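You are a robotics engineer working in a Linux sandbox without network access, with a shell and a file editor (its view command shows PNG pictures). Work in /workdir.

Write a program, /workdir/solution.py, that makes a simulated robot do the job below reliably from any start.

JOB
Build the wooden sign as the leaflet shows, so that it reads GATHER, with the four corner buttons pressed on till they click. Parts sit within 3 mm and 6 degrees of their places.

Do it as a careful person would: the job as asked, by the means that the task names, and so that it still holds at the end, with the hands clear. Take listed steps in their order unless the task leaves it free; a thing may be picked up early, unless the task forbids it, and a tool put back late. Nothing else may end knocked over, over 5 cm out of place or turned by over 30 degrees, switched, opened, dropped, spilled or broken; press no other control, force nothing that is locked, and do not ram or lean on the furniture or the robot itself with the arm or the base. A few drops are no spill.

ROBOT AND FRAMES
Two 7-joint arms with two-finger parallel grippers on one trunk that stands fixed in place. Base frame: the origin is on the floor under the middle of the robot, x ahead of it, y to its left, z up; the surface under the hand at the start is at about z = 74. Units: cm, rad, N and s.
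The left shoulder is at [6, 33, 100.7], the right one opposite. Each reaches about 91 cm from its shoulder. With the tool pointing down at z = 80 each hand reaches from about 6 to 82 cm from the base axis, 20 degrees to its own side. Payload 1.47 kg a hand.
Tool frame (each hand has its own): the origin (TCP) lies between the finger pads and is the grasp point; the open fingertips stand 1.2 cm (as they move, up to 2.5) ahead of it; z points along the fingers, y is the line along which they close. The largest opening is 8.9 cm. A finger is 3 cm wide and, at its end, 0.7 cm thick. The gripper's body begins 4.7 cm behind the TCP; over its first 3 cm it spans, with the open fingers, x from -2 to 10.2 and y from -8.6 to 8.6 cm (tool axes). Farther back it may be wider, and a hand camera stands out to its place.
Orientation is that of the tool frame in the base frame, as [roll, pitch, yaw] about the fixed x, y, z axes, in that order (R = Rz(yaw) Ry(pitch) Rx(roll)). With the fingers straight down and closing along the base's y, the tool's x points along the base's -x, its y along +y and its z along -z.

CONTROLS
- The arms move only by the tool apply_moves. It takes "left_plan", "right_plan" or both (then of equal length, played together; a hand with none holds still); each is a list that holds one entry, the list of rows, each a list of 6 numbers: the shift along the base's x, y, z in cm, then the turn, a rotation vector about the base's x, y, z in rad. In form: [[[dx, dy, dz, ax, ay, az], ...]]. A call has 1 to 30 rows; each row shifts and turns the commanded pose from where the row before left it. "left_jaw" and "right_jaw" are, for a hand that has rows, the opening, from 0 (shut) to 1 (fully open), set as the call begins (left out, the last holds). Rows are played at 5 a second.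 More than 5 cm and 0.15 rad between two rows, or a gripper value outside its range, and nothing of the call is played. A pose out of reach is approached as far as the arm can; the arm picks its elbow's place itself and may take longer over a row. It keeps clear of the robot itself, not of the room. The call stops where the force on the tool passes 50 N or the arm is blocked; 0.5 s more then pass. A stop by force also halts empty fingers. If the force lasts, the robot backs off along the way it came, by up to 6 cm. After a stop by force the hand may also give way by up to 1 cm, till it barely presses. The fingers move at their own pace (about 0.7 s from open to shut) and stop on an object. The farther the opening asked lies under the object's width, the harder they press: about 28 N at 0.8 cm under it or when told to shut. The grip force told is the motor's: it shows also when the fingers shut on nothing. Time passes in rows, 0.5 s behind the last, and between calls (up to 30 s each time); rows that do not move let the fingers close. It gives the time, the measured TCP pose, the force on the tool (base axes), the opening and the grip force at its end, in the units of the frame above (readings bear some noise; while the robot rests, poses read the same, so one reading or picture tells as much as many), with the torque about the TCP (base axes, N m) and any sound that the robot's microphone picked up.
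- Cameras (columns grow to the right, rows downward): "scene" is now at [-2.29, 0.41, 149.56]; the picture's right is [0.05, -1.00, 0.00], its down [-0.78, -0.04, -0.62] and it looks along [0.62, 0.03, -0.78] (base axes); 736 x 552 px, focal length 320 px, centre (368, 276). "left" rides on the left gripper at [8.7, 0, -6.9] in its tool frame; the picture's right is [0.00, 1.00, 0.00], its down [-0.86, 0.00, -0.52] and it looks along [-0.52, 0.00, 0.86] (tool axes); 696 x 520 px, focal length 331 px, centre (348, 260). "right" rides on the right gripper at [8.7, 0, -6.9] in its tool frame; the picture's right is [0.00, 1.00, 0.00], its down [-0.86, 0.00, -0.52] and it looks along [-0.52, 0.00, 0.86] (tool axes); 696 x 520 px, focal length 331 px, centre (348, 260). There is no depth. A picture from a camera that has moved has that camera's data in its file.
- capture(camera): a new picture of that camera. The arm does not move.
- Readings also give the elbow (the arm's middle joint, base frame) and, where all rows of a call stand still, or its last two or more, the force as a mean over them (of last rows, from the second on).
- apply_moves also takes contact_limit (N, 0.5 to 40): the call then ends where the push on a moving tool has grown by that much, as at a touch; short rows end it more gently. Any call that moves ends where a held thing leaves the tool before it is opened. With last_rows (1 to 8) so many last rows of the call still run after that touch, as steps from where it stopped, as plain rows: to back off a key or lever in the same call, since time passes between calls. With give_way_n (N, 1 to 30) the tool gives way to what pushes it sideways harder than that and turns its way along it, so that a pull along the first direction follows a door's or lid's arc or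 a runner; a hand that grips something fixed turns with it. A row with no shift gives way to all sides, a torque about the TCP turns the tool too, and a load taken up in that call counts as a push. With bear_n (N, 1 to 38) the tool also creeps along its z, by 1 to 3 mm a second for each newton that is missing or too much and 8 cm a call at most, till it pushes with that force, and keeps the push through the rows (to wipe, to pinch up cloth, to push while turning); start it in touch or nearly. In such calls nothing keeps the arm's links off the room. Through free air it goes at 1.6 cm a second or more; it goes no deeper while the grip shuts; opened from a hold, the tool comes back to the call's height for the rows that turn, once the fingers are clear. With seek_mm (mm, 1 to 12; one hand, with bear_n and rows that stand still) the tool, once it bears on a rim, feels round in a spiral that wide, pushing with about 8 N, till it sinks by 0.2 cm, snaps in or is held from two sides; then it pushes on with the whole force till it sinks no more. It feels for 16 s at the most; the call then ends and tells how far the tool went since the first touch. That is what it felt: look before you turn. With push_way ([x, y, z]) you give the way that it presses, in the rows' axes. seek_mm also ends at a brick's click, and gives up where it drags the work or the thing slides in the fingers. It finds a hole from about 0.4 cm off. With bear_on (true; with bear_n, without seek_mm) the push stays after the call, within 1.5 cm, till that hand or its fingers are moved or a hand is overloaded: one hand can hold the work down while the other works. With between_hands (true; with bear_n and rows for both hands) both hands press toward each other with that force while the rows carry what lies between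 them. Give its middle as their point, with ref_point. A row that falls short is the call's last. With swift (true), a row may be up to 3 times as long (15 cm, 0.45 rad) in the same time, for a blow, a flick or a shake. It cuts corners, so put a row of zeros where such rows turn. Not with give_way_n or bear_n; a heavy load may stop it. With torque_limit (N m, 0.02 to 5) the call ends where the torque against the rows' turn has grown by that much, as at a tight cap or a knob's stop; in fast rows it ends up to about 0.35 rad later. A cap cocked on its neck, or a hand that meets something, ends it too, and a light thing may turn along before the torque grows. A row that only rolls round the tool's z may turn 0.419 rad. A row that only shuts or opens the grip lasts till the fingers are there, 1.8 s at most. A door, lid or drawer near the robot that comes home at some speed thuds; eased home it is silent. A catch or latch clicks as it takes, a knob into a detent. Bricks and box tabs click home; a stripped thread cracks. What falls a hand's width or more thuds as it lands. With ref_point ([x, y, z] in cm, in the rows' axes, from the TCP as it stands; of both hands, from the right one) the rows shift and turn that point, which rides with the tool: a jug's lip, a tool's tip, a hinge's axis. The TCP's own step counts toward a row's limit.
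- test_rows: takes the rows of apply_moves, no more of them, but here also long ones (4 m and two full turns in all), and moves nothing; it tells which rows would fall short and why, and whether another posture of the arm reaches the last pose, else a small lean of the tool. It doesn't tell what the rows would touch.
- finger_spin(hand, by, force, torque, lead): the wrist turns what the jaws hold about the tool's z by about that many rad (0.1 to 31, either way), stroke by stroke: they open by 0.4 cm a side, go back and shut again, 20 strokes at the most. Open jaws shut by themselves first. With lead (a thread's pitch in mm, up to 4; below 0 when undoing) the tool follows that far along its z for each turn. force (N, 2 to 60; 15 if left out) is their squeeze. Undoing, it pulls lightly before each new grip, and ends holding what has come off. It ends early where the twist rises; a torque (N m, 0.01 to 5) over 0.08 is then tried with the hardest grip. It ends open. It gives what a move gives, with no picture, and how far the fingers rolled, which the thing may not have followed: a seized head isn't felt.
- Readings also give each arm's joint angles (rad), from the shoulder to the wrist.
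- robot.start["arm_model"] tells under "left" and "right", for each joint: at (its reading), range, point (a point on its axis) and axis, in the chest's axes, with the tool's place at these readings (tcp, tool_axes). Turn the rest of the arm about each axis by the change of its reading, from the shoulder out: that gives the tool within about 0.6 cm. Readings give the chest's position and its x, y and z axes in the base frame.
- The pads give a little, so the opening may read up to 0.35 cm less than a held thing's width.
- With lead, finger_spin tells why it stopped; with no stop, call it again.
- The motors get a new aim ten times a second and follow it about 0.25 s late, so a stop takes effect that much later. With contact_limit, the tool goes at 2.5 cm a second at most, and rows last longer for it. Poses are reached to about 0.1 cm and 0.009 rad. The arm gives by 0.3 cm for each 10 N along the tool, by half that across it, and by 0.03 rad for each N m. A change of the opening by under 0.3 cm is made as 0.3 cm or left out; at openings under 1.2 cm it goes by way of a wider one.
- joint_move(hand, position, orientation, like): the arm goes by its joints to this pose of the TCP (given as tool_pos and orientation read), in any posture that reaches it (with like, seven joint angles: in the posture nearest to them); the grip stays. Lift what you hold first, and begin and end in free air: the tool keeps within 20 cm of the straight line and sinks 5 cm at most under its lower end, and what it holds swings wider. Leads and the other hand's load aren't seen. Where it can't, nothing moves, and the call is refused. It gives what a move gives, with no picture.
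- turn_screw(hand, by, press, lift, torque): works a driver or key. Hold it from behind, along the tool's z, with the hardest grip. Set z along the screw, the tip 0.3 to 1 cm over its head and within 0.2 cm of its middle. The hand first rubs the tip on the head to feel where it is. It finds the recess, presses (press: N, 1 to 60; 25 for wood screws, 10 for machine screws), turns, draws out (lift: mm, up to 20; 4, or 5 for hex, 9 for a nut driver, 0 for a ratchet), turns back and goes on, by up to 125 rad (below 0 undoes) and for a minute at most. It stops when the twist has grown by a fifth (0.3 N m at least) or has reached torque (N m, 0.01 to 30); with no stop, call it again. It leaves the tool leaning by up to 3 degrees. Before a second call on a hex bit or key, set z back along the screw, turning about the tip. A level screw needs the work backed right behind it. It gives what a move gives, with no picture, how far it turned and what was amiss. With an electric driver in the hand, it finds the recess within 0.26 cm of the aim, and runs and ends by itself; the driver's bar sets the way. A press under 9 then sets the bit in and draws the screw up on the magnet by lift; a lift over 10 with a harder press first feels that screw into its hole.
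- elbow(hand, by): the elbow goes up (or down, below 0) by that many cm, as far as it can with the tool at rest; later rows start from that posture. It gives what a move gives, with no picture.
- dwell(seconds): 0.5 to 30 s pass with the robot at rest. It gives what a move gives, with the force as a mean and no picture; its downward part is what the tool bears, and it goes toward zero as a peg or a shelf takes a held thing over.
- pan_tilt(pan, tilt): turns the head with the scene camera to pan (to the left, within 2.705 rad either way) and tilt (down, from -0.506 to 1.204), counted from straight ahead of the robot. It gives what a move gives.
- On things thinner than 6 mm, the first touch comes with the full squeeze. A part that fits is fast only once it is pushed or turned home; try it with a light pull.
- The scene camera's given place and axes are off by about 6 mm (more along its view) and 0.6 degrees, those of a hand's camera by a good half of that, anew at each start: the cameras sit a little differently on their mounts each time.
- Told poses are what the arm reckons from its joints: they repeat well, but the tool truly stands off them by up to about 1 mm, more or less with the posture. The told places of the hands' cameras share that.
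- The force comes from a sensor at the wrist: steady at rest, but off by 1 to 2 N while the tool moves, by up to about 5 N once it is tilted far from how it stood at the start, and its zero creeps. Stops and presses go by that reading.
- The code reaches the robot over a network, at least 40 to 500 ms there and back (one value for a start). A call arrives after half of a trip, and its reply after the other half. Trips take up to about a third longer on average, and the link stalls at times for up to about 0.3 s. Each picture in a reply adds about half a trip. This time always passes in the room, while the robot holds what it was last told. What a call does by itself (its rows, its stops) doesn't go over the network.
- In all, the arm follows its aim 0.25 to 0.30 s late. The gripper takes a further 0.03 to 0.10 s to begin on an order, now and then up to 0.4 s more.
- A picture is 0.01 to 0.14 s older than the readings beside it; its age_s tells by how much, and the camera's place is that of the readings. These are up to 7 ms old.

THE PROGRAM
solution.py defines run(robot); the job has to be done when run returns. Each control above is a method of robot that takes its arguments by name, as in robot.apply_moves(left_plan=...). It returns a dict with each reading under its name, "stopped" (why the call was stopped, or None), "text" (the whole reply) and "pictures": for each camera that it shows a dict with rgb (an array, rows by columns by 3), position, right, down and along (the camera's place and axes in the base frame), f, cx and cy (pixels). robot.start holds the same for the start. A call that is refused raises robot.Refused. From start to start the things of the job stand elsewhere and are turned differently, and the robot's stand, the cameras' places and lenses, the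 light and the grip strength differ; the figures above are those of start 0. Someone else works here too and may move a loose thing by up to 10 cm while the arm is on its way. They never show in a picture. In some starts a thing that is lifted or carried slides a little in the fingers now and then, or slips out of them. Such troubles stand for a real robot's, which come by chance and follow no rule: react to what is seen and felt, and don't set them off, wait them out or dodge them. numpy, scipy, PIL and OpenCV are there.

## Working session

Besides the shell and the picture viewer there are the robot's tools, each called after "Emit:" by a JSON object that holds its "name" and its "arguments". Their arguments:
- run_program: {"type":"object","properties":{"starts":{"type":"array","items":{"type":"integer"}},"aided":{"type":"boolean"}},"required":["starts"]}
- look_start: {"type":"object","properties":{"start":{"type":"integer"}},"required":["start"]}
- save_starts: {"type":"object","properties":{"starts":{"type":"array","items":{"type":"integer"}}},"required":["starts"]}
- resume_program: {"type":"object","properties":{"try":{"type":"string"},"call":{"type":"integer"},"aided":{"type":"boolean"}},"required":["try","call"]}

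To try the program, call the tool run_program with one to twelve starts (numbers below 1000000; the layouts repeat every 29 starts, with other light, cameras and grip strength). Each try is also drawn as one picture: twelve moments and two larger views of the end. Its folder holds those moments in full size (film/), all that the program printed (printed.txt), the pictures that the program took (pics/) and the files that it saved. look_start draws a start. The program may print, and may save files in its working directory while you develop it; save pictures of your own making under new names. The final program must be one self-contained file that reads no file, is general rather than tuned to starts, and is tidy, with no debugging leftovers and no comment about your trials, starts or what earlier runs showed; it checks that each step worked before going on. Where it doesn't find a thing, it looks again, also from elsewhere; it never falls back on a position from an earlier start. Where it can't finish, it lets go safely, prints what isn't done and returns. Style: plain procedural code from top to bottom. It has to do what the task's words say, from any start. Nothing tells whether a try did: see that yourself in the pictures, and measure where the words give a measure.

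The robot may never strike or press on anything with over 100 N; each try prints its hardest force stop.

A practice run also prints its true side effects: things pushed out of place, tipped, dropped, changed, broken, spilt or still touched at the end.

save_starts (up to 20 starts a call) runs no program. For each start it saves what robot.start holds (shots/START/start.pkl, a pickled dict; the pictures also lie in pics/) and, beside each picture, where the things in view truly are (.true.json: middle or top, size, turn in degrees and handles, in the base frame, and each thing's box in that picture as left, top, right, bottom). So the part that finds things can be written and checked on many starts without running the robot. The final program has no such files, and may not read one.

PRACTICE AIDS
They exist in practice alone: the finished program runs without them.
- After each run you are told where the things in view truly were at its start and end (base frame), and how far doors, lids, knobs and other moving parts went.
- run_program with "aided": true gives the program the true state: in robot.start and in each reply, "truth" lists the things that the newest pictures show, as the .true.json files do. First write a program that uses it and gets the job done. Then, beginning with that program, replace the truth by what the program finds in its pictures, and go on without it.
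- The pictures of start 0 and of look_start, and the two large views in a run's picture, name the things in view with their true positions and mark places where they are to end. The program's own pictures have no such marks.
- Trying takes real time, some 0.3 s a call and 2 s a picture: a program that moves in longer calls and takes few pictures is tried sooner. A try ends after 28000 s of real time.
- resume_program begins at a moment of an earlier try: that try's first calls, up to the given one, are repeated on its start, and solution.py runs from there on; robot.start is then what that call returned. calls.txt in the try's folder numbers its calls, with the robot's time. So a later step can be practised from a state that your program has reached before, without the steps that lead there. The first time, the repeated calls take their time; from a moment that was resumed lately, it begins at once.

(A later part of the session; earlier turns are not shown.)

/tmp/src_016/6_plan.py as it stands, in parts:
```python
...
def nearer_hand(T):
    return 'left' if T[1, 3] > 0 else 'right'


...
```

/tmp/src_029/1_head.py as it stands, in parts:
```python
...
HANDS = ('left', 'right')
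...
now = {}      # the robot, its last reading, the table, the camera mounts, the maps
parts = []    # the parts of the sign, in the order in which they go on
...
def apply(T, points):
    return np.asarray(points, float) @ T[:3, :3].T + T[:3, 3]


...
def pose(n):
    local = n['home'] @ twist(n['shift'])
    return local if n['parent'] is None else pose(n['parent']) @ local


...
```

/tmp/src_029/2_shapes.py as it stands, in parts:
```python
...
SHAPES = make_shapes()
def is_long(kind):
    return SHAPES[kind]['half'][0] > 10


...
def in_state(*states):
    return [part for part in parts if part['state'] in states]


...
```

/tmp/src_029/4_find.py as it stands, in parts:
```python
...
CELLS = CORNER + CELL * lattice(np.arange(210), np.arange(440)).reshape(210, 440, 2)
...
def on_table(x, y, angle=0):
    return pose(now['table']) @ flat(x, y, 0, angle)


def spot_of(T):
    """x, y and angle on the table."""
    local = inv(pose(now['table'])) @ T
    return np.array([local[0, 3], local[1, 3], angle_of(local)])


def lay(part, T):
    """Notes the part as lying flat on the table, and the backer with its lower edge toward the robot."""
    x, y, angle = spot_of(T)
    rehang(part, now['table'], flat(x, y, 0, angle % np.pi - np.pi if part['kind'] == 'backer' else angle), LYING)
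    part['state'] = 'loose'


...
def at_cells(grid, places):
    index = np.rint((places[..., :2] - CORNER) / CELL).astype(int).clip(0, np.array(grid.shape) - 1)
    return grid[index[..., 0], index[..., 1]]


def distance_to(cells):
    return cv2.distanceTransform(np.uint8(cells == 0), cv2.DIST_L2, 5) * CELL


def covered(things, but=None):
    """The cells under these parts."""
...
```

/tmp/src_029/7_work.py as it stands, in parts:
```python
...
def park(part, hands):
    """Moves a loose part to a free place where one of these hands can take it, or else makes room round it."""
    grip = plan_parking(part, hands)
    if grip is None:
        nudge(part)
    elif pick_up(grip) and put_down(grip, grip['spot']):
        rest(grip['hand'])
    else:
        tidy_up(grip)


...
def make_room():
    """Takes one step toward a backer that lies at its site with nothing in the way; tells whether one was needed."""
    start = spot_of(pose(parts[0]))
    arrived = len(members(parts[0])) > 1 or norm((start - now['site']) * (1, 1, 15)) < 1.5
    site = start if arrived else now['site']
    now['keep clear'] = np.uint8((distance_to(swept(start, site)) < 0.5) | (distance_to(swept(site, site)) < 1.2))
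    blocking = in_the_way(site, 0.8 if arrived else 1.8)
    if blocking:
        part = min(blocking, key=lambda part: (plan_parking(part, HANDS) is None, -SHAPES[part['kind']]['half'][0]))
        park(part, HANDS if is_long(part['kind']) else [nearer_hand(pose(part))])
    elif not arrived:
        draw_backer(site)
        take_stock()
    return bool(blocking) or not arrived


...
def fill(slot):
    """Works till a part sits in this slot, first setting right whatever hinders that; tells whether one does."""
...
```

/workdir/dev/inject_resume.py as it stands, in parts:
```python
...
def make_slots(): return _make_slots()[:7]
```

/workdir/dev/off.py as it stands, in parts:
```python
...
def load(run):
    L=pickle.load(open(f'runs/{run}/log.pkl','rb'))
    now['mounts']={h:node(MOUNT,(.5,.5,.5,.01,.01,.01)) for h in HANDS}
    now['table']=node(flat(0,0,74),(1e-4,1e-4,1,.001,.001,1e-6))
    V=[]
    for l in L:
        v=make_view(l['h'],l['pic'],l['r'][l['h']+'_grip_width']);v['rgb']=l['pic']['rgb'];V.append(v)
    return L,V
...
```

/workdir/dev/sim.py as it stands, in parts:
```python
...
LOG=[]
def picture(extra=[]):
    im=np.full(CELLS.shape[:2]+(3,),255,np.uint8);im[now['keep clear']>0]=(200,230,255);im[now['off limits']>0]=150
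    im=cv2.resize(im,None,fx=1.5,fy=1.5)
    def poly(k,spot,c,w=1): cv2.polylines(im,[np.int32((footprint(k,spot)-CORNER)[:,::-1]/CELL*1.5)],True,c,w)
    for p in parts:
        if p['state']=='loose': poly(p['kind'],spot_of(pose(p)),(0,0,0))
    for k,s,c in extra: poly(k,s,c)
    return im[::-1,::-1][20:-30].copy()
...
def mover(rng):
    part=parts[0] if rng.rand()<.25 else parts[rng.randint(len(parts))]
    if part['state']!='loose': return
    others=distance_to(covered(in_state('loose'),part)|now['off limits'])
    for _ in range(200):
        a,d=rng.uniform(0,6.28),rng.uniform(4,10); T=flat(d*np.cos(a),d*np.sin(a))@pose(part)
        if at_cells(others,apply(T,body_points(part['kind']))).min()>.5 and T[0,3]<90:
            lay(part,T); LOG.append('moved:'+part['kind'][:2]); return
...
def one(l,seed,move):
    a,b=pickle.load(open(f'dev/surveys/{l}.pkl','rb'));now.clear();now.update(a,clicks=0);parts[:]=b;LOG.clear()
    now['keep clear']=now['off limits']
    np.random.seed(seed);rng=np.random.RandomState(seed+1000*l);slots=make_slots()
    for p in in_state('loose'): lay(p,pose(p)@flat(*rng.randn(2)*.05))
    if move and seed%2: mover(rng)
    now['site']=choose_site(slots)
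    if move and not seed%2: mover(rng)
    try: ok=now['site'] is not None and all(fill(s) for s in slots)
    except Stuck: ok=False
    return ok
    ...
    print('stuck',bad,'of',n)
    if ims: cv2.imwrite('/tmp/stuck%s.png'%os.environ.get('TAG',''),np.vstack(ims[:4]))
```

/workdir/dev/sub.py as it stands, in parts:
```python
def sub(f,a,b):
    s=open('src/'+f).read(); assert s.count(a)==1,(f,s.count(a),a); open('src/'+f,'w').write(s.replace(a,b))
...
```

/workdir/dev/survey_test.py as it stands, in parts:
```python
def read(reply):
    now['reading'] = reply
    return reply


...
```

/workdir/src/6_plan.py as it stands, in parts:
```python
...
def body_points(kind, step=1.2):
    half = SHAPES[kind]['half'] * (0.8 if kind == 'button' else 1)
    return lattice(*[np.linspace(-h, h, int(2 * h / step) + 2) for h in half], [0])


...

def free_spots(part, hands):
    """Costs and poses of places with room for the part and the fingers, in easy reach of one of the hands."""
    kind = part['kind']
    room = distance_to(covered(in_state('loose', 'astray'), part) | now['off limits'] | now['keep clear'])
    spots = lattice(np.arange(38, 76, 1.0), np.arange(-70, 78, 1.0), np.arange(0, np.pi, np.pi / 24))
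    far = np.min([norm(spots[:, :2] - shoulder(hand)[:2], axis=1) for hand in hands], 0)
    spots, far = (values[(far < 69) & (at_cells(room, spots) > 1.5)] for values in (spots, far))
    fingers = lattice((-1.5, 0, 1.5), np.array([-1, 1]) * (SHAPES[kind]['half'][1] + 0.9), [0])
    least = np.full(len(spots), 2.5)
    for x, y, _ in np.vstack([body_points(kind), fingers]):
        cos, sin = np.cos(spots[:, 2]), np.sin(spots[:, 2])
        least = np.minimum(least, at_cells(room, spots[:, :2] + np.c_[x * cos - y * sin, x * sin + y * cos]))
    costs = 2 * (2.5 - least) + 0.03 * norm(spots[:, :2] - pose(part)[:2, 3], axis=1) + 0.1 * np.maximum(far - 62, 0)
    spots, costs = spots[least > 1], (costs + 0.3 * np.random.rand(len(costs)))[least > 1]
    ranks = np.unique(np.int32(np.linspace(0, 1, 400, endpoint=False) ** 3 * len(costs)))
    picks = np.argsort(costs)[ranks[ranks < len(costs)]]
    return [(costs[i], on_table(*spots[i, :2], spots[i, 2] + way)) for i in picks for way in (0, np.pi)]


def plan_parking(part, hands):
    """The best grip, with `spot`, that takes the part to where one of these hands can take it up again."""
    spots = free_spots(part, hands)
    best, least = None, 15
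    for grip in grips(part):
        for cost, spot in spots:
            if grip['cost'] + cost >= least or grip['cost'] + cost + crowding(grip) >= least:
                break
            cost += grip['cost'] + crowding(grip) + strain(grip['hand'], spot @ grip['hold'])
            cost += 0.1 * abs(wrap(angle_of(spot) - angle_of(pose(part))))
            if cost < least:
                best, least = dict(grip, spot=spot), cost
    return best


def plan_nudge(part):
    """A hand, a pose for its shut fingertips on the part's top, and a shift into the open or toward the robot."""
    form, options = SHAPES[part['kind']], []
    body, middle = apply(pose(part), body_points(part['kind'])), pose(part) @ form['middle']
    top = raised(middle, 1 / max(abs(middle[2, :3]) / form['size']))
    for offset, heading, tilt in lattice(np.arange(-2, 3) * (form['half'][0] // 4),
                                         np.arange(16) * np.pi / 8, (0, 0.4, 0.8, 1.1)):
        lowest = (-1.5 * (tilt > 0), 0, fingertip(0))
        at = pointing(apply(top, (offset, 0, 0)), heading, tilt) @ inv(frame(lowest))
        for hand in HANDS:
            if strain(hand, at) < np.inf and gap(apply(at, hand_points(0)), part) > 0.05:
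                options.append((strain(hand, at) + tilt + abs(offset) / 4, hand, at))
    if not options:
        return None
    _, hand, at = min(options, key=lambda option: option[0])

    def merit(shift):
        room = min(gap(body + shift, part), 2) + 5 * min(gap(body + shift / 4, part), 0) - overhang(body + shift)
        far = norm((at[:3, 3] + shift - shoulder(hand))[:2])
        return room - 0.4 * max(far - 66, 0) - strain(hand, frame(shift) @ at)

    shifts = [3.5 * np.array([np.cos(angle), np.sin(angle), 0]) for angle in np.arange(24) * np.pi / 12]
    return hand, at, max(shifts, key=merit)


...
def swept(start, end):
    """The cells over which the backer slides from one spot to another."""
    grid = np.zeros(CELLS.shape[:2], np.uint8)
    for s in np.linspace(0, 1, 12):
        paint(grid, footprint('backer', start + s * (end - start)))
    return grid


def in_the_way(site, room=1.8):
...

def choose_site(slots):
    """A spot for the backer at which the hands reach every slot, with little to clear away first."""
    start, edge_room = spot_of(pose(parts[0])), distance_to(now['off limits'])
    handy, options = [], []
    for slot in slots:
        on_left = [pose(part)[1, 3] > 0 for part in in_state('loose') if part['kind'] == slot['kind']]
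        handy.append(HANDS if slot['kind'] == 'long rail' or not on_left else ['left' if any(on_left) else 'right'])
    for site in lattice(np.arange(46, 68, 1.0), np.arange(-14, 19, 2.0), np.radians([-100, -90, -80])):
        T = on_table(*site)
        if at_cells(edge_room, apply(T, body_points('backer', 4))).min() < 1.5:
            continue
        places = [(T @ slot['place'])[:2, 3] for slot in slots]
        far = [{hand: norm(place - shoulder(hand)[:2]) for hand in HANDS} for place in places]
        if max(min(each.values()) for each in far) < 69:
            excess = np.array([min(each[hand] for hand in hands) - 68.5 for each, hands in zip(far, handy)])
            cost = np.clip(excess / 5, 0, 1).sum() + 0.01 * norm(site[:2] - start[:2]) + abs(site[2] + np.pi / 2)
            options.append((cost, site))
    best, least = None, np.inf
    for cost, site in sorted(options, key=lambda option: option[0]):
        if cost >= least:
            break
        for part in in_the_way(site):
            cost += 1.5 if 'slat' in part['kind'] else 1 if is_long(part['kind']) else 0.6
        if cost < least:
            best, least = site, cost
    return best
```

```bash
cd /workdir && export OMP_NUM_THREADS=1 OPENBLAS_NUM_THREADS=1; grep -h -E "SITE|put_down|NUDGE" runs/*_start9/dbg.txt runs/*_start38/dbg.txt runs/029_start125/dbg.txt | cut -c1-170 | head -20; python - <<'E'
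import sys; sys.argv=['x']; __name__='x'
exec(open('dev/sim.py').read())
a,b=pickle.load(open('dev/surveys/9.pkl','rb'));now.update(a);parts[:]=b; now['keep clear']=now['off limits']
im0=picture(); one(9,0,False)
cv2.imwrite('/tmp/o.png',np.vstack([im0,picture([('backer',now['site'],(0,0,255))])]))
E
```

```text
   88 #42 SITE [56.     4.    -1.396] [76.836 11.33  -1.58 ] ['long rail', 'long rail', 'short rail', 'A']
  149 #62   put_down long rail True
  188 #83   put_down long rail True
  230 #105   put_down short rail True
  269 #127   put_down A True
  799 #434   put_down short rail True
  102 #44 SITE [56.     4.    -1.396] [76.794 11.289 -1.581] ['long rail', 'long rail', 'short rail', 'A']
  280 #108   put_down long rail True
  324 #129   put_down long rail True
  372 #151   put_down short rail True
  417 #173   put_down A True
  943 #421   put_down teal slat True
 1501 #696   put_down short rail True
 2073 #975   put_down A Truegrep: runs/*_start38/dbg.txt: No such file or directory
```

View /tmp/o.png

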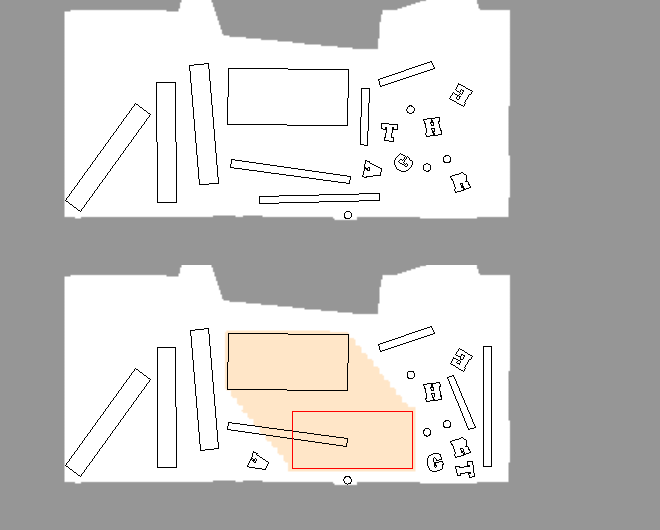

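```bash
cd /workdir && export OMP_NUM_THREADS=1 OPENBLAS_NUM_THREADS=1; TAG=a python dev/sim.py "range(0,29,2)" "range(8)" move > /tmp/a.txt 2>&1 & cd /workdir; TAG=b python dev/sim.py "range(1,29,2)" "range(8)" move > /tmp/b.txt 2>&1; wait; cut -c1-170 /tmp/a.txt /tmp/b.txt
```

```text
Still running in the background as job /tmp/bash_jobs.1000/dbe24243b173 (pid 10238).
```

```bash
cd /workdir && cut -c1-170 /tmp/a.txt /tmp/b.txt
```

```text
stuck 0 of 120
9 1 STUCK [56.    -6.    -1.571] moved:ba p:lo p:sh p:G p:A p:T NUDGE:lo NUDGE:lo NUDGE:lo NUDGE:lo NUDGE:lo NUDGE:lo 12s
9 2 STUCK [56.    -6.    -1.571] moved:T p:lo p:sh p:G p:A p:T NUDGE:lo NUDGE:lo NUDGE:lo NUDGE:lo NUDGE:lo NUDGE:lo 14s
9 3 STUCK [56.    -6.    -1.571] moved:bu p:lo p:sh p:G p:A p:T NUDGE:lo NUDGE:lo NUDGE:lo NUDGE:lo NUDGE:lo NUDGE:lo 12s
9 4 STUCK [56.    -6.    -1.571] moved:lo p:lo p:sh p:G p:A p:T NUDGE:lo NUDGE:lo NUDGE:lo NUDGE:lo NUDGE:lo NUDGE:lo 12s
9 5 STUCK [56.    -6.    -1.571] moved:lo p:lo p:sh p:G p:A p:T NUDGE:lo NUDGE:lo NUDGE:lo NUDGE:lo NUDGE:lo NUDGE:lo 12s
9 6 STUCK [56.    -6.    -1.571] moved:ba p:lo p:sh p:G p:A p:T NUDGE:lo NUDGE:lo NUDGE:lo NUDGE:lo NUDGE:lo NUDGE:lo 13s
17 4 STUCK [58.    -4.    -1.571] moved:te p:lo p:sh p:R draw NUDGE:te NUDGE:te NUDGE:te NUDGE:te NUDGE:te NUDGE:te 6s
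stuck 7 of 112
```

View /tmp/stuckb.png

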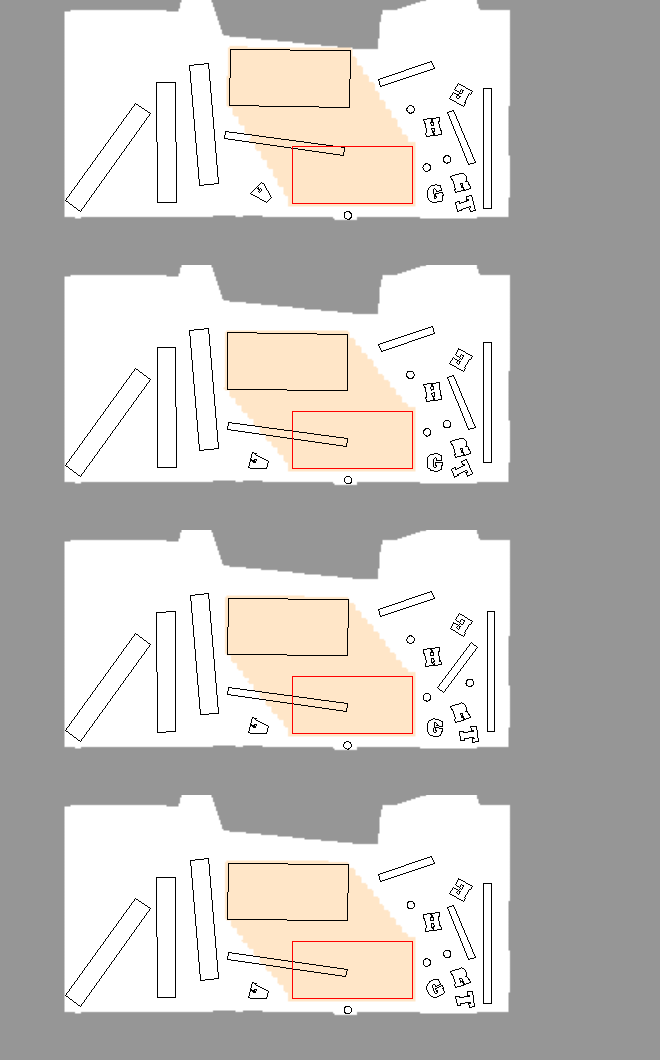

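```bash
cd /workdir && export OMP_NUM_THREADS=1 OPENBLAS_NUM_THREADS=1; TAG=c python dev/sim.py "[17]" "[4]" move
```

```text
17 4 STUCK [58.    -4.    -1.571] moved:te p:lo p:sh p:R draw NUDGE:te NUDGE:te NUDGE:te NUDGE:te NUDGE:te NUDGE:te 5s
stuck 1 of 1
```

View /tmp/stuckc.png

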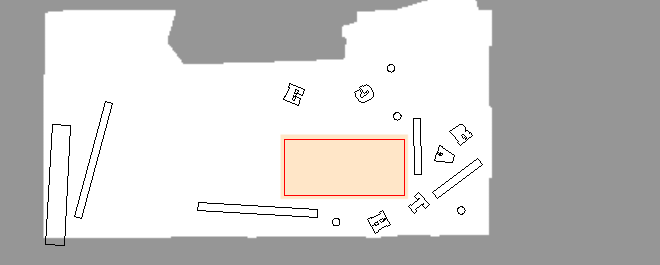

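```bash
cd /workdir && cp -r src /tmp/src_035 && cat > dev/stress.py <<'E'
# clearing only, on reshuffled layouts:  python dev/stress.py LAYOUTS SEEDS
import sys; A=sys.argv; sys.argv=['x']; __name__='x'
exec(open('dev/sim.py').read())
def shuffle(rng):
    small=[p for p in parts if not is_long(p['kind'])]
    for p in small: p['state']='lost'
    yb=pose(parts[0])[1,3]; y0=CELLS[now['top']>0][:,1].min()
    for p in small:
        others=distance_to(covered(in_state('loose'),p)|now['off limits'])
        for _ in range(2000):
            T=on_table(rng.uniform(42,86),rng.uniform(y0+7,yb-16 if rng.rand()<.97 else yb+10),rng.uniform(0,6.28))
            if at_cells(others,apply(T,body_points(p['kind']))).min()>1.8: break
        lay(p,T)
ims=[];bad=n=moves=0
for l in eval(A[1]):
    for seed in eval(A[2]):
        a,b=pickle.load(open(f'dev/surveys/{l}.pkl','rb'));now.clear();now.update(a,clicks=0);parts[:]=b;LOG.clear()
        now['keep clear']=now['off limits'];np.random.seed(seed);rng=np.random.RandomState(seed+1000*l)
        if seed: shuffle(rng)
        t=time.process_time();slots=make_slots()
        now['site']=choose_site(slots) if choose_site.__code__.co_argcount else choose_site()
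        if seed%2: mover(rng)
        try:
            ok=now['site'] is not None and any(not make_room() for _ in range(25))
            if ok and 'full' in A: ok=all(fill(s) for s in slots)
        except Stuck: ok=False
        n+=1;bad+=not ok;moves+=len(LOG)
        if not ok or 'all' in A or any('NUDGE' in x for x in LOG):
            print(l,seed,'ok' if ok else 'STUCK',now['site'],' '.join(LOG).replace('NUDGE','N'),'%.0fs'%(time.process_time()-t),flush=True)
        if not ok: ims.append(picture([('backer',now['site'],(0,0,255))] if now['site'] is not None else []))
print('stuck',bad,'of',n,'moves %.1f'%(moves/n))
if ims: cv2.imwrite('/tmp/stuck%s.png'%os.environ.get('TAG',''),np.vstack(ims[:4]))
E
cat > dev/both.sh <<'E'
cd /workdir; export OMP_NUM_THREADS=1 OPENBLAS_NUM_THREADS=1
s="$1"; shift
TAG=a python dev/stress.py "range(0,29,2)" "$s" "$@" > /tmp/a.txt 2>&1 &
TAG=b python dev/stress.py "range(1,29,2)" "$s" "$@" > /tmp/b.txt 2>&1; wait; cut -c1-150 /tmp/a.txt /tmp/b.txt
E
time sh dev/both.sh "range(1,7)"
```

```text
stuck 0 of 90 moves 3.8
9 1 STUCK [54.     4.    -1.571] moved:bu p:lo p:E p:bu N:lo N:lo N:lo N:lo N:lo N:lo 11s
9 2 STUCK [55.    -8.    -1.571] p:lo p:sh p:H N:lo N:lo N:lo N:lo N:lo N:lo 11s
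9 3 STUCK [54.     2.    -1.571] moved:bu p:R N:lo N:lo N:lo N:lo N:lo N:lo 12s
9 4 STUCK [55.    -8.    -1.571] p:lo p:sh p:E p:bu N:lo N:lo N:lo N:lo N:lo N:lo 12s
stuck 4 of 84 moves 3.9
real	4m48.045s
user	9m21.467s
sys	0m3.080s
```

```bash
cd /workdir && python - <<'E'
exec(open('dev/sub.py').read())
sub('6_plan.py','''def free_spots(part, hands):
    """Costs and poses of places with room for the part and the fingers, in easy reach of one of the hands."""
    kind = part['kind']
    room = distance_to(covered(in_state('loose', 'astray'), part) | now['off limits'] | now['keep clear'])
''','''def free_spots(part, hands, heed_short=True):
    """Costs and poses of places with room for the part and the fingers, in easy reach of one of the hands."""
    kind = part['kind']
    others = [other for other in in_state('loose', 'astray') if heed_short or is_long(other['kind'])]
    room = distance_to(covered(others, part) | now['off limits'] | now['keep clear'])
''')
sub('6_plan.py','''def plan_nudge(part):''','''def reserve_place(part):
    """Reserves for a long part the place from which the fewest short ones have to go, and gives these."""
    def lying_in(spot):
        near = SHAPES[part['kind']]['half'] + 2.3
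        return [other for other in in_state('loose') if not is_long(other['kind'])
                and (abs(apply(inv(spot) @ pose(other), body_points(other['kind']))[:, :2]) < near).all(1).any()]

    spots = [spot for _, spot in free_spots(part, HANDS, False)]
    if not spots:
        return []
    spot = min(spots, key=lambda spot: len(lying_in(spot)))
    now['keep clear'] |= distance_to(covered([dict(part, home=spot, parent=None)])) < 1.6
    return lying_in(spot)


def plan_nudge(part):''')
sub('7_work.py','''    if blocking:
        part = min(''','''    placeless = [part for part in blocking if is_long(part['kind']) and plan_parking(part, HANDS) is None]
    if placeless:
        blocking = reserve_place(placeless[0]) or blocking
    if blocking:
        part = min(''')
E
export OMP_NUM_THREADS=1 OPENBLAS_NUM_THREADS=1
TAG=a python dev/stress.py "[9]" "range(0,20)" all > /tmp/a.txt 2>&1 &
cd /workdir; TAG=b python dev/stress.py "[9]" "range(20,40)" all > /tmp/b.txt 2>&1; wait; cut -c1-150 /tmp/a.txt /tmp/b.txt
```

```text
9 0 STUCK [56.    -6.    -1.571] p:lo p:E p:lo p:sh p:G N:A N:A N:A N:A p:A N:T N:T 17s
9 1 ok [54.     4.    -1.571] moved:bu p:lo p:A p:lo p:E p:bu draw 5s
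9 2 STUCK [55.    -8.    -1.571] p:lo p:sh p:G p:lo N:sh N:sh N:sh N:sh N:sh N:sh 15s
9 3 ok [54.     2.    -1.571] moved:bu p:G p:lo p:H p:lo p:R draw 5s
9 4 STUCK [55.    -8.    -1.571] p:lo p:G p:sh p:lo N:sh N:sh N:sh N:sh N:sh N:sh 17s
9 5 ok [54.     2.    -1.571] moved:G p:lo p:lo p:T draw 3s
9 6 ok [54.     2.    -1.571] p:lo p:lo p:A draw 3s
9 7 ok [55.    -8.    -1.571] moved:A p:lo p:lo p:sh p:T p:E p:R p:bu draw 7s
9 8 ok [58.    -2.    -1.396] p:lo p:sh p:sh p:T p:lo p:E draw 7s
9 9 ok [55.    -8.    -1.571] moved:wh p:lo p:H p:lo p:sh p:T draw 5s
9 10 ok [54.     4.    -1.571] p:lo p:lo p:bu p:bu draw 5s
9 11 STUCK [54.    -6.    -1.571] moved:sh p:sh p:lo p:sh p:sh p:lo p:G N:H N:H N:H N:H N:H N:H 18s
9 12 STUCK [54.     0.    -1.571] p:lo p:sh p:lo N:sh N:sh N:sh N:sh N:sh N:sh 17s
9 13 ok [54.     4.    -1.571] moved:lo p:lo p:sh p:T p:lo p:bu draw 6s
9 14 ok [54.     4.    -1.571] p:lo p:lo p:A draw 3s
9 15 ok [54.    -4.    -1.571] moved:bu p:lo p:sh p:lo p:R p:bu p:bu draw 6s
9 16 ok [54.     0.    -1.571] p:lo p:sh p:lo p:sh p:G draw 5s
9 17 ok [54.     2.    -1.571] moved:te p:lo p:lo p:G p:E draw 4s
9 18 ok [54.     4.    -1.571] p:lo p:H p:lo p:bu draw 4s
9 19 ok [54.    -6.    -1.571] moved:bu p:lo p:sh p:sh p:lo p:T p:bu draw 5s
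stuck 5 of 20 moves 7.5
9 20 ok [54.    -2.    -1.571] p:lo p:lo p:sh p:T draw 4s
9 21 ok [54.    -6.    -1.571] moved:E p:lo p:sh p:A p:lo p:T p:H p:R p:bu draw 8s
9 22 ok [54.     0.    -1.571] p:sh p:R p:lo p:lo p:T draw 6s
9 23 STUCK [54.    -8.    -1.571] moved:ba p:lo p:sh p:sh p:lo p:T p:H N:R N:R N:R N:R N:R N:R 14s
9 24 ok [54.     0.    -1.571] p:lo p:sh p:lo p:sh p:bu draw 5s
9 25 ok [54.     0.    -1.571] moved:bu p:lo p:A p:lo p:sh p:H draw 5s
9 26 ok [54.     4.    -1.571] p:lo p:T p:R p:lo p:bu draw 5s
9 27 ok [54.    -2.    -1.571] moved:R p:lo p:lo p:sh p:A p:R p:bu draw 7s
9 28 ok [54.     0.    -1.571] p:lo p:lo p:sh p:A draw 4s
9 29 ok [54.     6.    -1.571] moved:ba p:lo p:lo draw 3s
9 30 ok [54.     2.    -1.571] p:lo p:R p:lo p:H p:bu draw 5s
9 31 ok [54.    -4.    -1.571] moved:R p:sh p:sh p:lo N:sh p:H p:R p:lo p:G N:E N:E N:E p:E draw 15s
9 32 ok [54.    -2.    -1.571] p:lo p:sh p:lo p:G p:R p:bu draw 6s
9 33 ok [54.    -4.    -1.571] moved:ba p:lo N:sh N:sh N:sh p:lo p:A draw 9s
9 34 ok [56.    -2.    -1.396] p:A p:lo p:sh p:lo p:G draw 5s
9 35 ok [54.     6.    -1.571] moved:wh p:lo p:lo draw 3s
9 36 ok [54.    -6.    -1.571] p:lo p:A p:lo p:sh p:bu p:bu draw 7s
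9 37 ok [55.    -8.    -1.571] moved:te p:sh p:A p:lo p:H p:E p:lo p:G p:T p:bu p:bu draw 13s
9 38 ok [54.     0.    -1.571] p:lo p:sh p:lo p:G p:bu draw 5s
9 39 ok [54.    -2.    -1.571] moved:sh p:lo p:sh p:H p:lo p:G p:R draw 6s
stuck 1 of 20 moves 7.4
```

View /tmp/stucka.png

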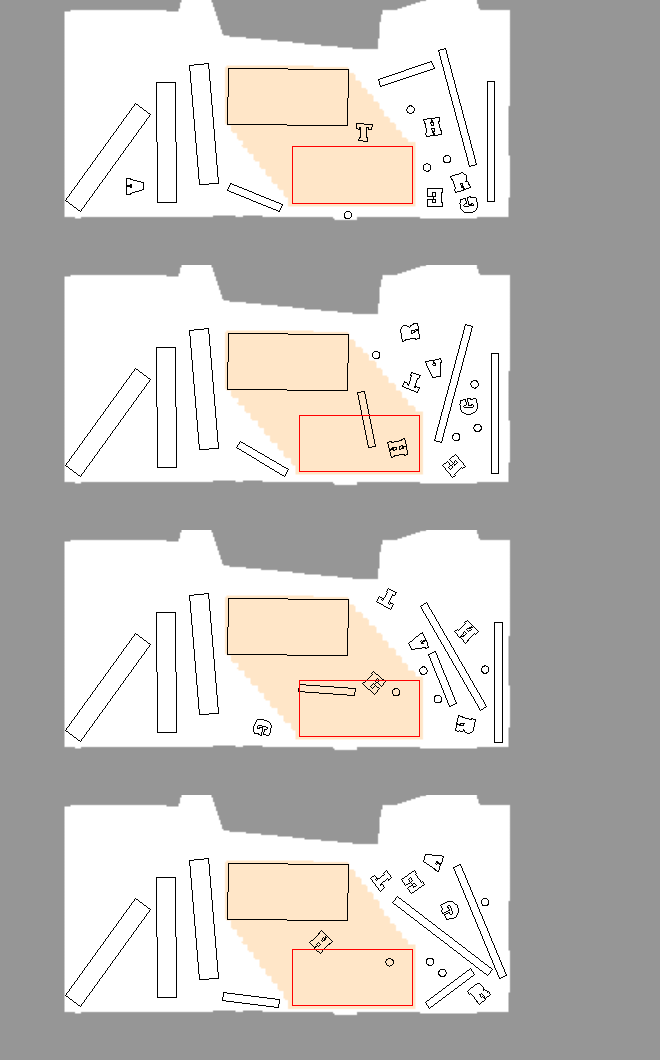

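```bash
cd /workdir && python - <<'E'
exec(open('dev/sub.py').read())
sub('6_plan.py','''def choose_site(slots):''','''def reserve_way(site):
    """Keeps parked parts off the site and off the backer's way to it."""
    path, end = swept(spot_of(pose(parts[0])), site), swept(site, site)
    now['keep clear'] = np.uint8((distance_to(path) < 0.5) | (distance_to(end) < 1.2))


def parking_hands(part):
    return HANDS if is_long(part['kind']) else [nearer_hand(pose(part))]


def left_over(site):
    """Clears the way to the site in thought; tells how many parts find no place."""
    reserve_way(site)
    noted = [(part, pose(part)) for part in in_the_way(site)]
    for part, _ in noted:
        for _, spot in free_spots(part, parking_hands(part))[:1]:
            lay(part, spot)
    count = len(in_the_way(site))
    for part, T in noted:
        lay(part, T)
    return count


def choose_site(slots):''')
sub('6_plan.py','''        if cost < least:
            best, least = site, cost
''','''        if cost < least:
            cost += 3 * left_over(site)
        if cost < least:
            best, least = site, cost
''')
sub('7_work.py','''    now['keep clear'] = np.uint8((distance_to(swept(start, site)) < 0.5) | (distance_to(swept(site, site)) < 1.2))
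''','''    reserve_way(site)
''')
sub('7_work.py','''park(part, HANDS if is_long(part['kind']) else [nearer_hand(pose(part))])''','''park(part, parking_hands(part))''')
sub('7_work.py','''    """Moves a loose part to a free place where one of these hands can take it, or else makes room round it."""
    grip = plan_parking(part, hands)
''','''    """Moves a loose part to a free place, if possible in reach of one of these hands, or else makes room round it."""
    grip = plan_parking(part, hands) or plan_parking(part, HANDS)
''')
E
export OMP_NUM_THREADS=1 OPENBLAS_NUM_THREADS=1
TAG=a python dev/stress.py "[9]" "range(0,20)" all > /tmp/a.txt 2>&1 &
cd /workdir; TAG=b python dev/stress.py "[9]" "range(20,40)" all > /tmp/b.txt 2>&1; wait; cut -c1-150 /tmp/a.txt /tmp/b.txt
```

```text
9 0 ok [57.     4.    -1.396] p:lo p:lo p:sh p:A draw 14s
9 1 ok [61.    -2.    -1.571] moved:bu p:lo p:sh p:E p:bu p:bu p:bu draw 49s
9 2 ok [56.    -8.    -1.745] p:lo p:lo p:sh p:H draw 11s
9 3 ok [59.     6.    -1.396] moved:bu p:lo p:lo p:R draw 77s
9 4 ok [54.     2.    -1.571] p:lo p:lo p:sh p:E draw 12s
9 5 ok [54.     2.    -1.571] moved:G p:lo p:lo p:T draw 4s
9 6 ok [54.     2.    -1.571] p:lo p:lo p:A draw 6s
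9 7 ok [54.     4.    -1.571] moved:A p:lo p:lo p:E p:R p:bu draw 10s
9 8 ok [61.    -2.    -1.571] p:lo p:E draw 26s
9 9 ok [61.    -6.    -1.571] moved:wh p:lo p:sh p:T draw 15s
9 10 ok [54.     4.    -1.571] p:lo p:lo p:bu p:bu draw 14s
9 11 ok [58.    -6.    -1.396] moved:sh p:sh p:lo p:lo p:G p:H p:bu draw 12s
9 12 ok [61.    -4.    -1.571] p:lo p:sh p:A p:bu p:bu p:bu draw 46s
9 13 ok [61.    -2.    -1.571] moved:lo p:lo p:bu p:bu p:bu p:bu draw 36s
9 14 ok [54.     4.    -1.571] p:lo p:lo p:A draw 14s
9 15 ok [56.    -4.    -1.745] moved:bu p:lo p:lo p:R p:bu p:bu draw 13s
9 16 ok [56.     2.    -1.396] p:lo p:lo p:sh p:G draw 11s
9 17 ok [59.     4.    -1.396] moved:te p:lo p:lo p:G p:E draw 34s
9 18 ok [61.    -2.    -1.571] p:lo p:A p:T p:bu draw 33s
9 19 ok [61.    -4.    -1.571] moved:bu p:lo p:T p:R p:bu draw 15s
stuck 0 of 20 moves 5.6
9 20 ok [54.    -2.    -1.571] p:lo p:lo p:sh p:T draw 5s
9 21 ok [57.     4.    -1.396] moved:E p:lo p:lo p:T p:R draw 40s
9 22 ok [61.     4.    -1.571] p:lo p:T draw 74s
9 23 ok [54.     4.    -1.571] moved:ba p:lo p:lo p:R draw 9s
9 24 ok [54.     4.    -1.571] p:lo p:lo p:bu draw 7s
9 25 ok [57.     2.    -1.396] moved:bu p:lo p:lo p:sh p:H draw 22s
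9 26 ok [61.    -2.    -1.571] p:lo p:T p:E p:bu draw 20s
9 27 ok [54.    -2.    -1.571] moved:R p:lo p:lo p:sh p:A p:R p:bu draw 18s
9 28 ok [54.     4.    -1.571] p:lo p:lo p:A draw 5s
9 29 ok [54.     6.    -1.571] moved:ba p:lo p:lo draw 6s
9 30 ok [57.     2.    -1.396] p:lo p:lo p:H p:bu draw 8s
9 31 ok [57.     2.    -1.396] moved:R p:lo p:A p:T p:lo p:G p:E draw 27s
9 32 ok [54.     4.    -1.571] p:lo p:A p:lo p:R p:bu draw 20s
9 33 ok [56.    -4.    -1.396] moved:ba p:lo p:lo p:A draw 6s
9 34 ok [59.     4.    -1.396] p:lo p:lo p:lo p:lo p:lo p:G draw 44s
9 35 ok [54.     6.    -1.571] moved:wh p:lo p:lo draw 5s
9 36 ok [61.    -2.    -1.571] p:lo p:sh p:bu draw 26s
9 37 ok [58.     4.    -1.396] moved:te p:lo p:lo p:T p:bu draw 34s
9 38 ok [54.     4.    -1.571] p:lo p:lo p:bu draw 9s
9 39 ok [ 64.    -10.     -1.396] moved:sh p:lo p:sh p:G p:T p:R p:bu p:bu draw 90s
stuck 0 of 20 moves 5.4
```

```bash
cd /workdir; ls; ls dev src; cat dev/mk.sh dev/both.sh; wc -l src/*; diff -r /tmp/src_035 src
```

```text
__pycache__
dev
pics
runs
shots
solution.py
src
start0
dev:
a.png
b.png
ba1.pkl
ba1.py
ba2.py
base.py
both.sh
cache.py
col.py
cover.py
debug.py
eng.py
ex.py
exall.py
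expo.py
extest.py
fails.py
geo.py
inject_off.py
inject_rails.py
inject_resume.py
kin.py
lay0.png
lay1.png
layouts.py
letters.pkl
letters0.py
mk.sh
mont.py
off.py
pic.py
rect.py
show.py
sim.py
stress.py
sub.py
survey_test.py
surveys
t1.py
t2.py
t3.py
t4.py
t5.py
tints.py
vis0.py

src:
1_head.py
2_shapes.py
3_see.py
4_find.py
5_move.py
6_plan.py
7_work.py
cd /workdir; cat src/[1-7]_*.py > solution.py; [ "$1" = final ] || cat dev/debug.py >> solution.py; python -m py_compile solution.py && wc -l solution.py
cd /workdir; export OMP_NUM_THREADS=1 OPENBLAS_NUM_THREADS=1
s="$1"; shift
TAG=a python dev/stress.py "range(0,29,2)" "$s" "$@" > /tmp/a.txt 2>&1 &
TAG=b python dev/stress.py "range(1,29,2)" "$s" "$@" > /tmp/b.txt 2>&1; wait; cut -c1-150 /tmp/a.txt /tmp/b.txt
   87 src/1_head.py
  154 src/2_shapes.py
  212 src/3_see.py
  307 src/4_find.py
  228 src/5_move.py
  355 src/6_plan.py
  505 src/7_work.py
 1848 total
diff -r /tmp/src_035/6_plan.py src/6_plan.py
139c139
< def free_spots(part, hands):
---
> def free_spots(part, hands, heed_short=True):
142c142,143
<     room = distance_to(covered(in_state('loose', 'astray'), part) | now['off limits'] | now['keep clear'])
---
>     others = [other for other in in_state('loose', 'astray') if heed_short or is_long(other['kind'])]
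>     room = distance_to(covered(others, part) | now['off limits'] | now['keep clear'])
172a174,188
> def reserve_place(part):
>     """Reserves for a long part the place from which the fewest short ones have to go, and gives these."""
>     def lying_in(spot):
>         near = SHAPES[part['kind']]['half'] + 2.3
>         return [other for other in in_state('loose') if not is_long(other['kind'])
>                 and (abs(apply(inv(spot) @ pose(other), body_points(other['kind']))[:, :2]) < near).all(1).any()]
> 
>     spots = [spot for _, spot in free_spots(part, HANDS, False)]
>     if not spots:
>         return []
>     spot = min(spots, key=lambda spot: len(lying_in(spot)))
>     now['keep clear'] |= distance_to(covered([dict(part, home=spot, parent=None)])) < 1.6
>     return lying_in(spot)
> 
> 
286a303,325
> def reserve_way(site):
>     """Keeps parked parts off the site and off the backer's way to it."""
>     path, end = swept(spot_of(pose(parts[0])), site), swept(site, site)
>     now['keep clear'] = np.uint8((distance_to(path) < 0.5) | (distance_to(end) < 1.2))
> 
> 
> def parking_hands(part):
>     return HANDS if is_long(part['kind']) else [nearer_hand(pose(part))]
> 
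> 
> def left_over(site):
>     """Clears the way to the site in thought; tells how many parts find no place."""
>     reserve_way(site)
>     noted = [(part, pose(part)) for part in in_the_way(site)]
>     for part, _ in noted:
>         for _, spot in free_spots(part, parking_hands(part))[:1]:
>             lay(part, spot)
>     count = len(in_the_way(site))
>     for part, T in noted:
>         lay(part, T)
>     return count
> 
> 
309a349,350
>         if cost < least:
>             cost += 3 * left_over(site)
diff -r /tmp/src_035/7_work.py src/7_work.py
350,351c350,351
<     """Moves a loose part to a free place where one of these hands can take it, or else makes room round it."""
<     grip = plan_parking(part, hands)
---
>     """Moves a loose part to a free place, if possible in reach of one of these hands, or else makes room round it."""
>     grip = plan_parking(part, hands) or plan_parking(part, HANDS)
387c387
<     now['keep clear'] = np.uint8((distance_to(swept(start, site)) < 0.5) | (distance_to(swept(site, site)) < 1.2))
---
>     reserve_way(site)
388a389,391
>     placeless = [part for part in blocking if is_long(part['kind']) and plan_parking(part, HANDS) is None]
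>     if placeless:
>         blocking = reserve_place(placeless[0]) or blocking
391c394
<         park(part, HANDS if is_long(part['kind']) else [nearer_hand(pose(part))])
---
>         park(part, parking_hands(part))
```

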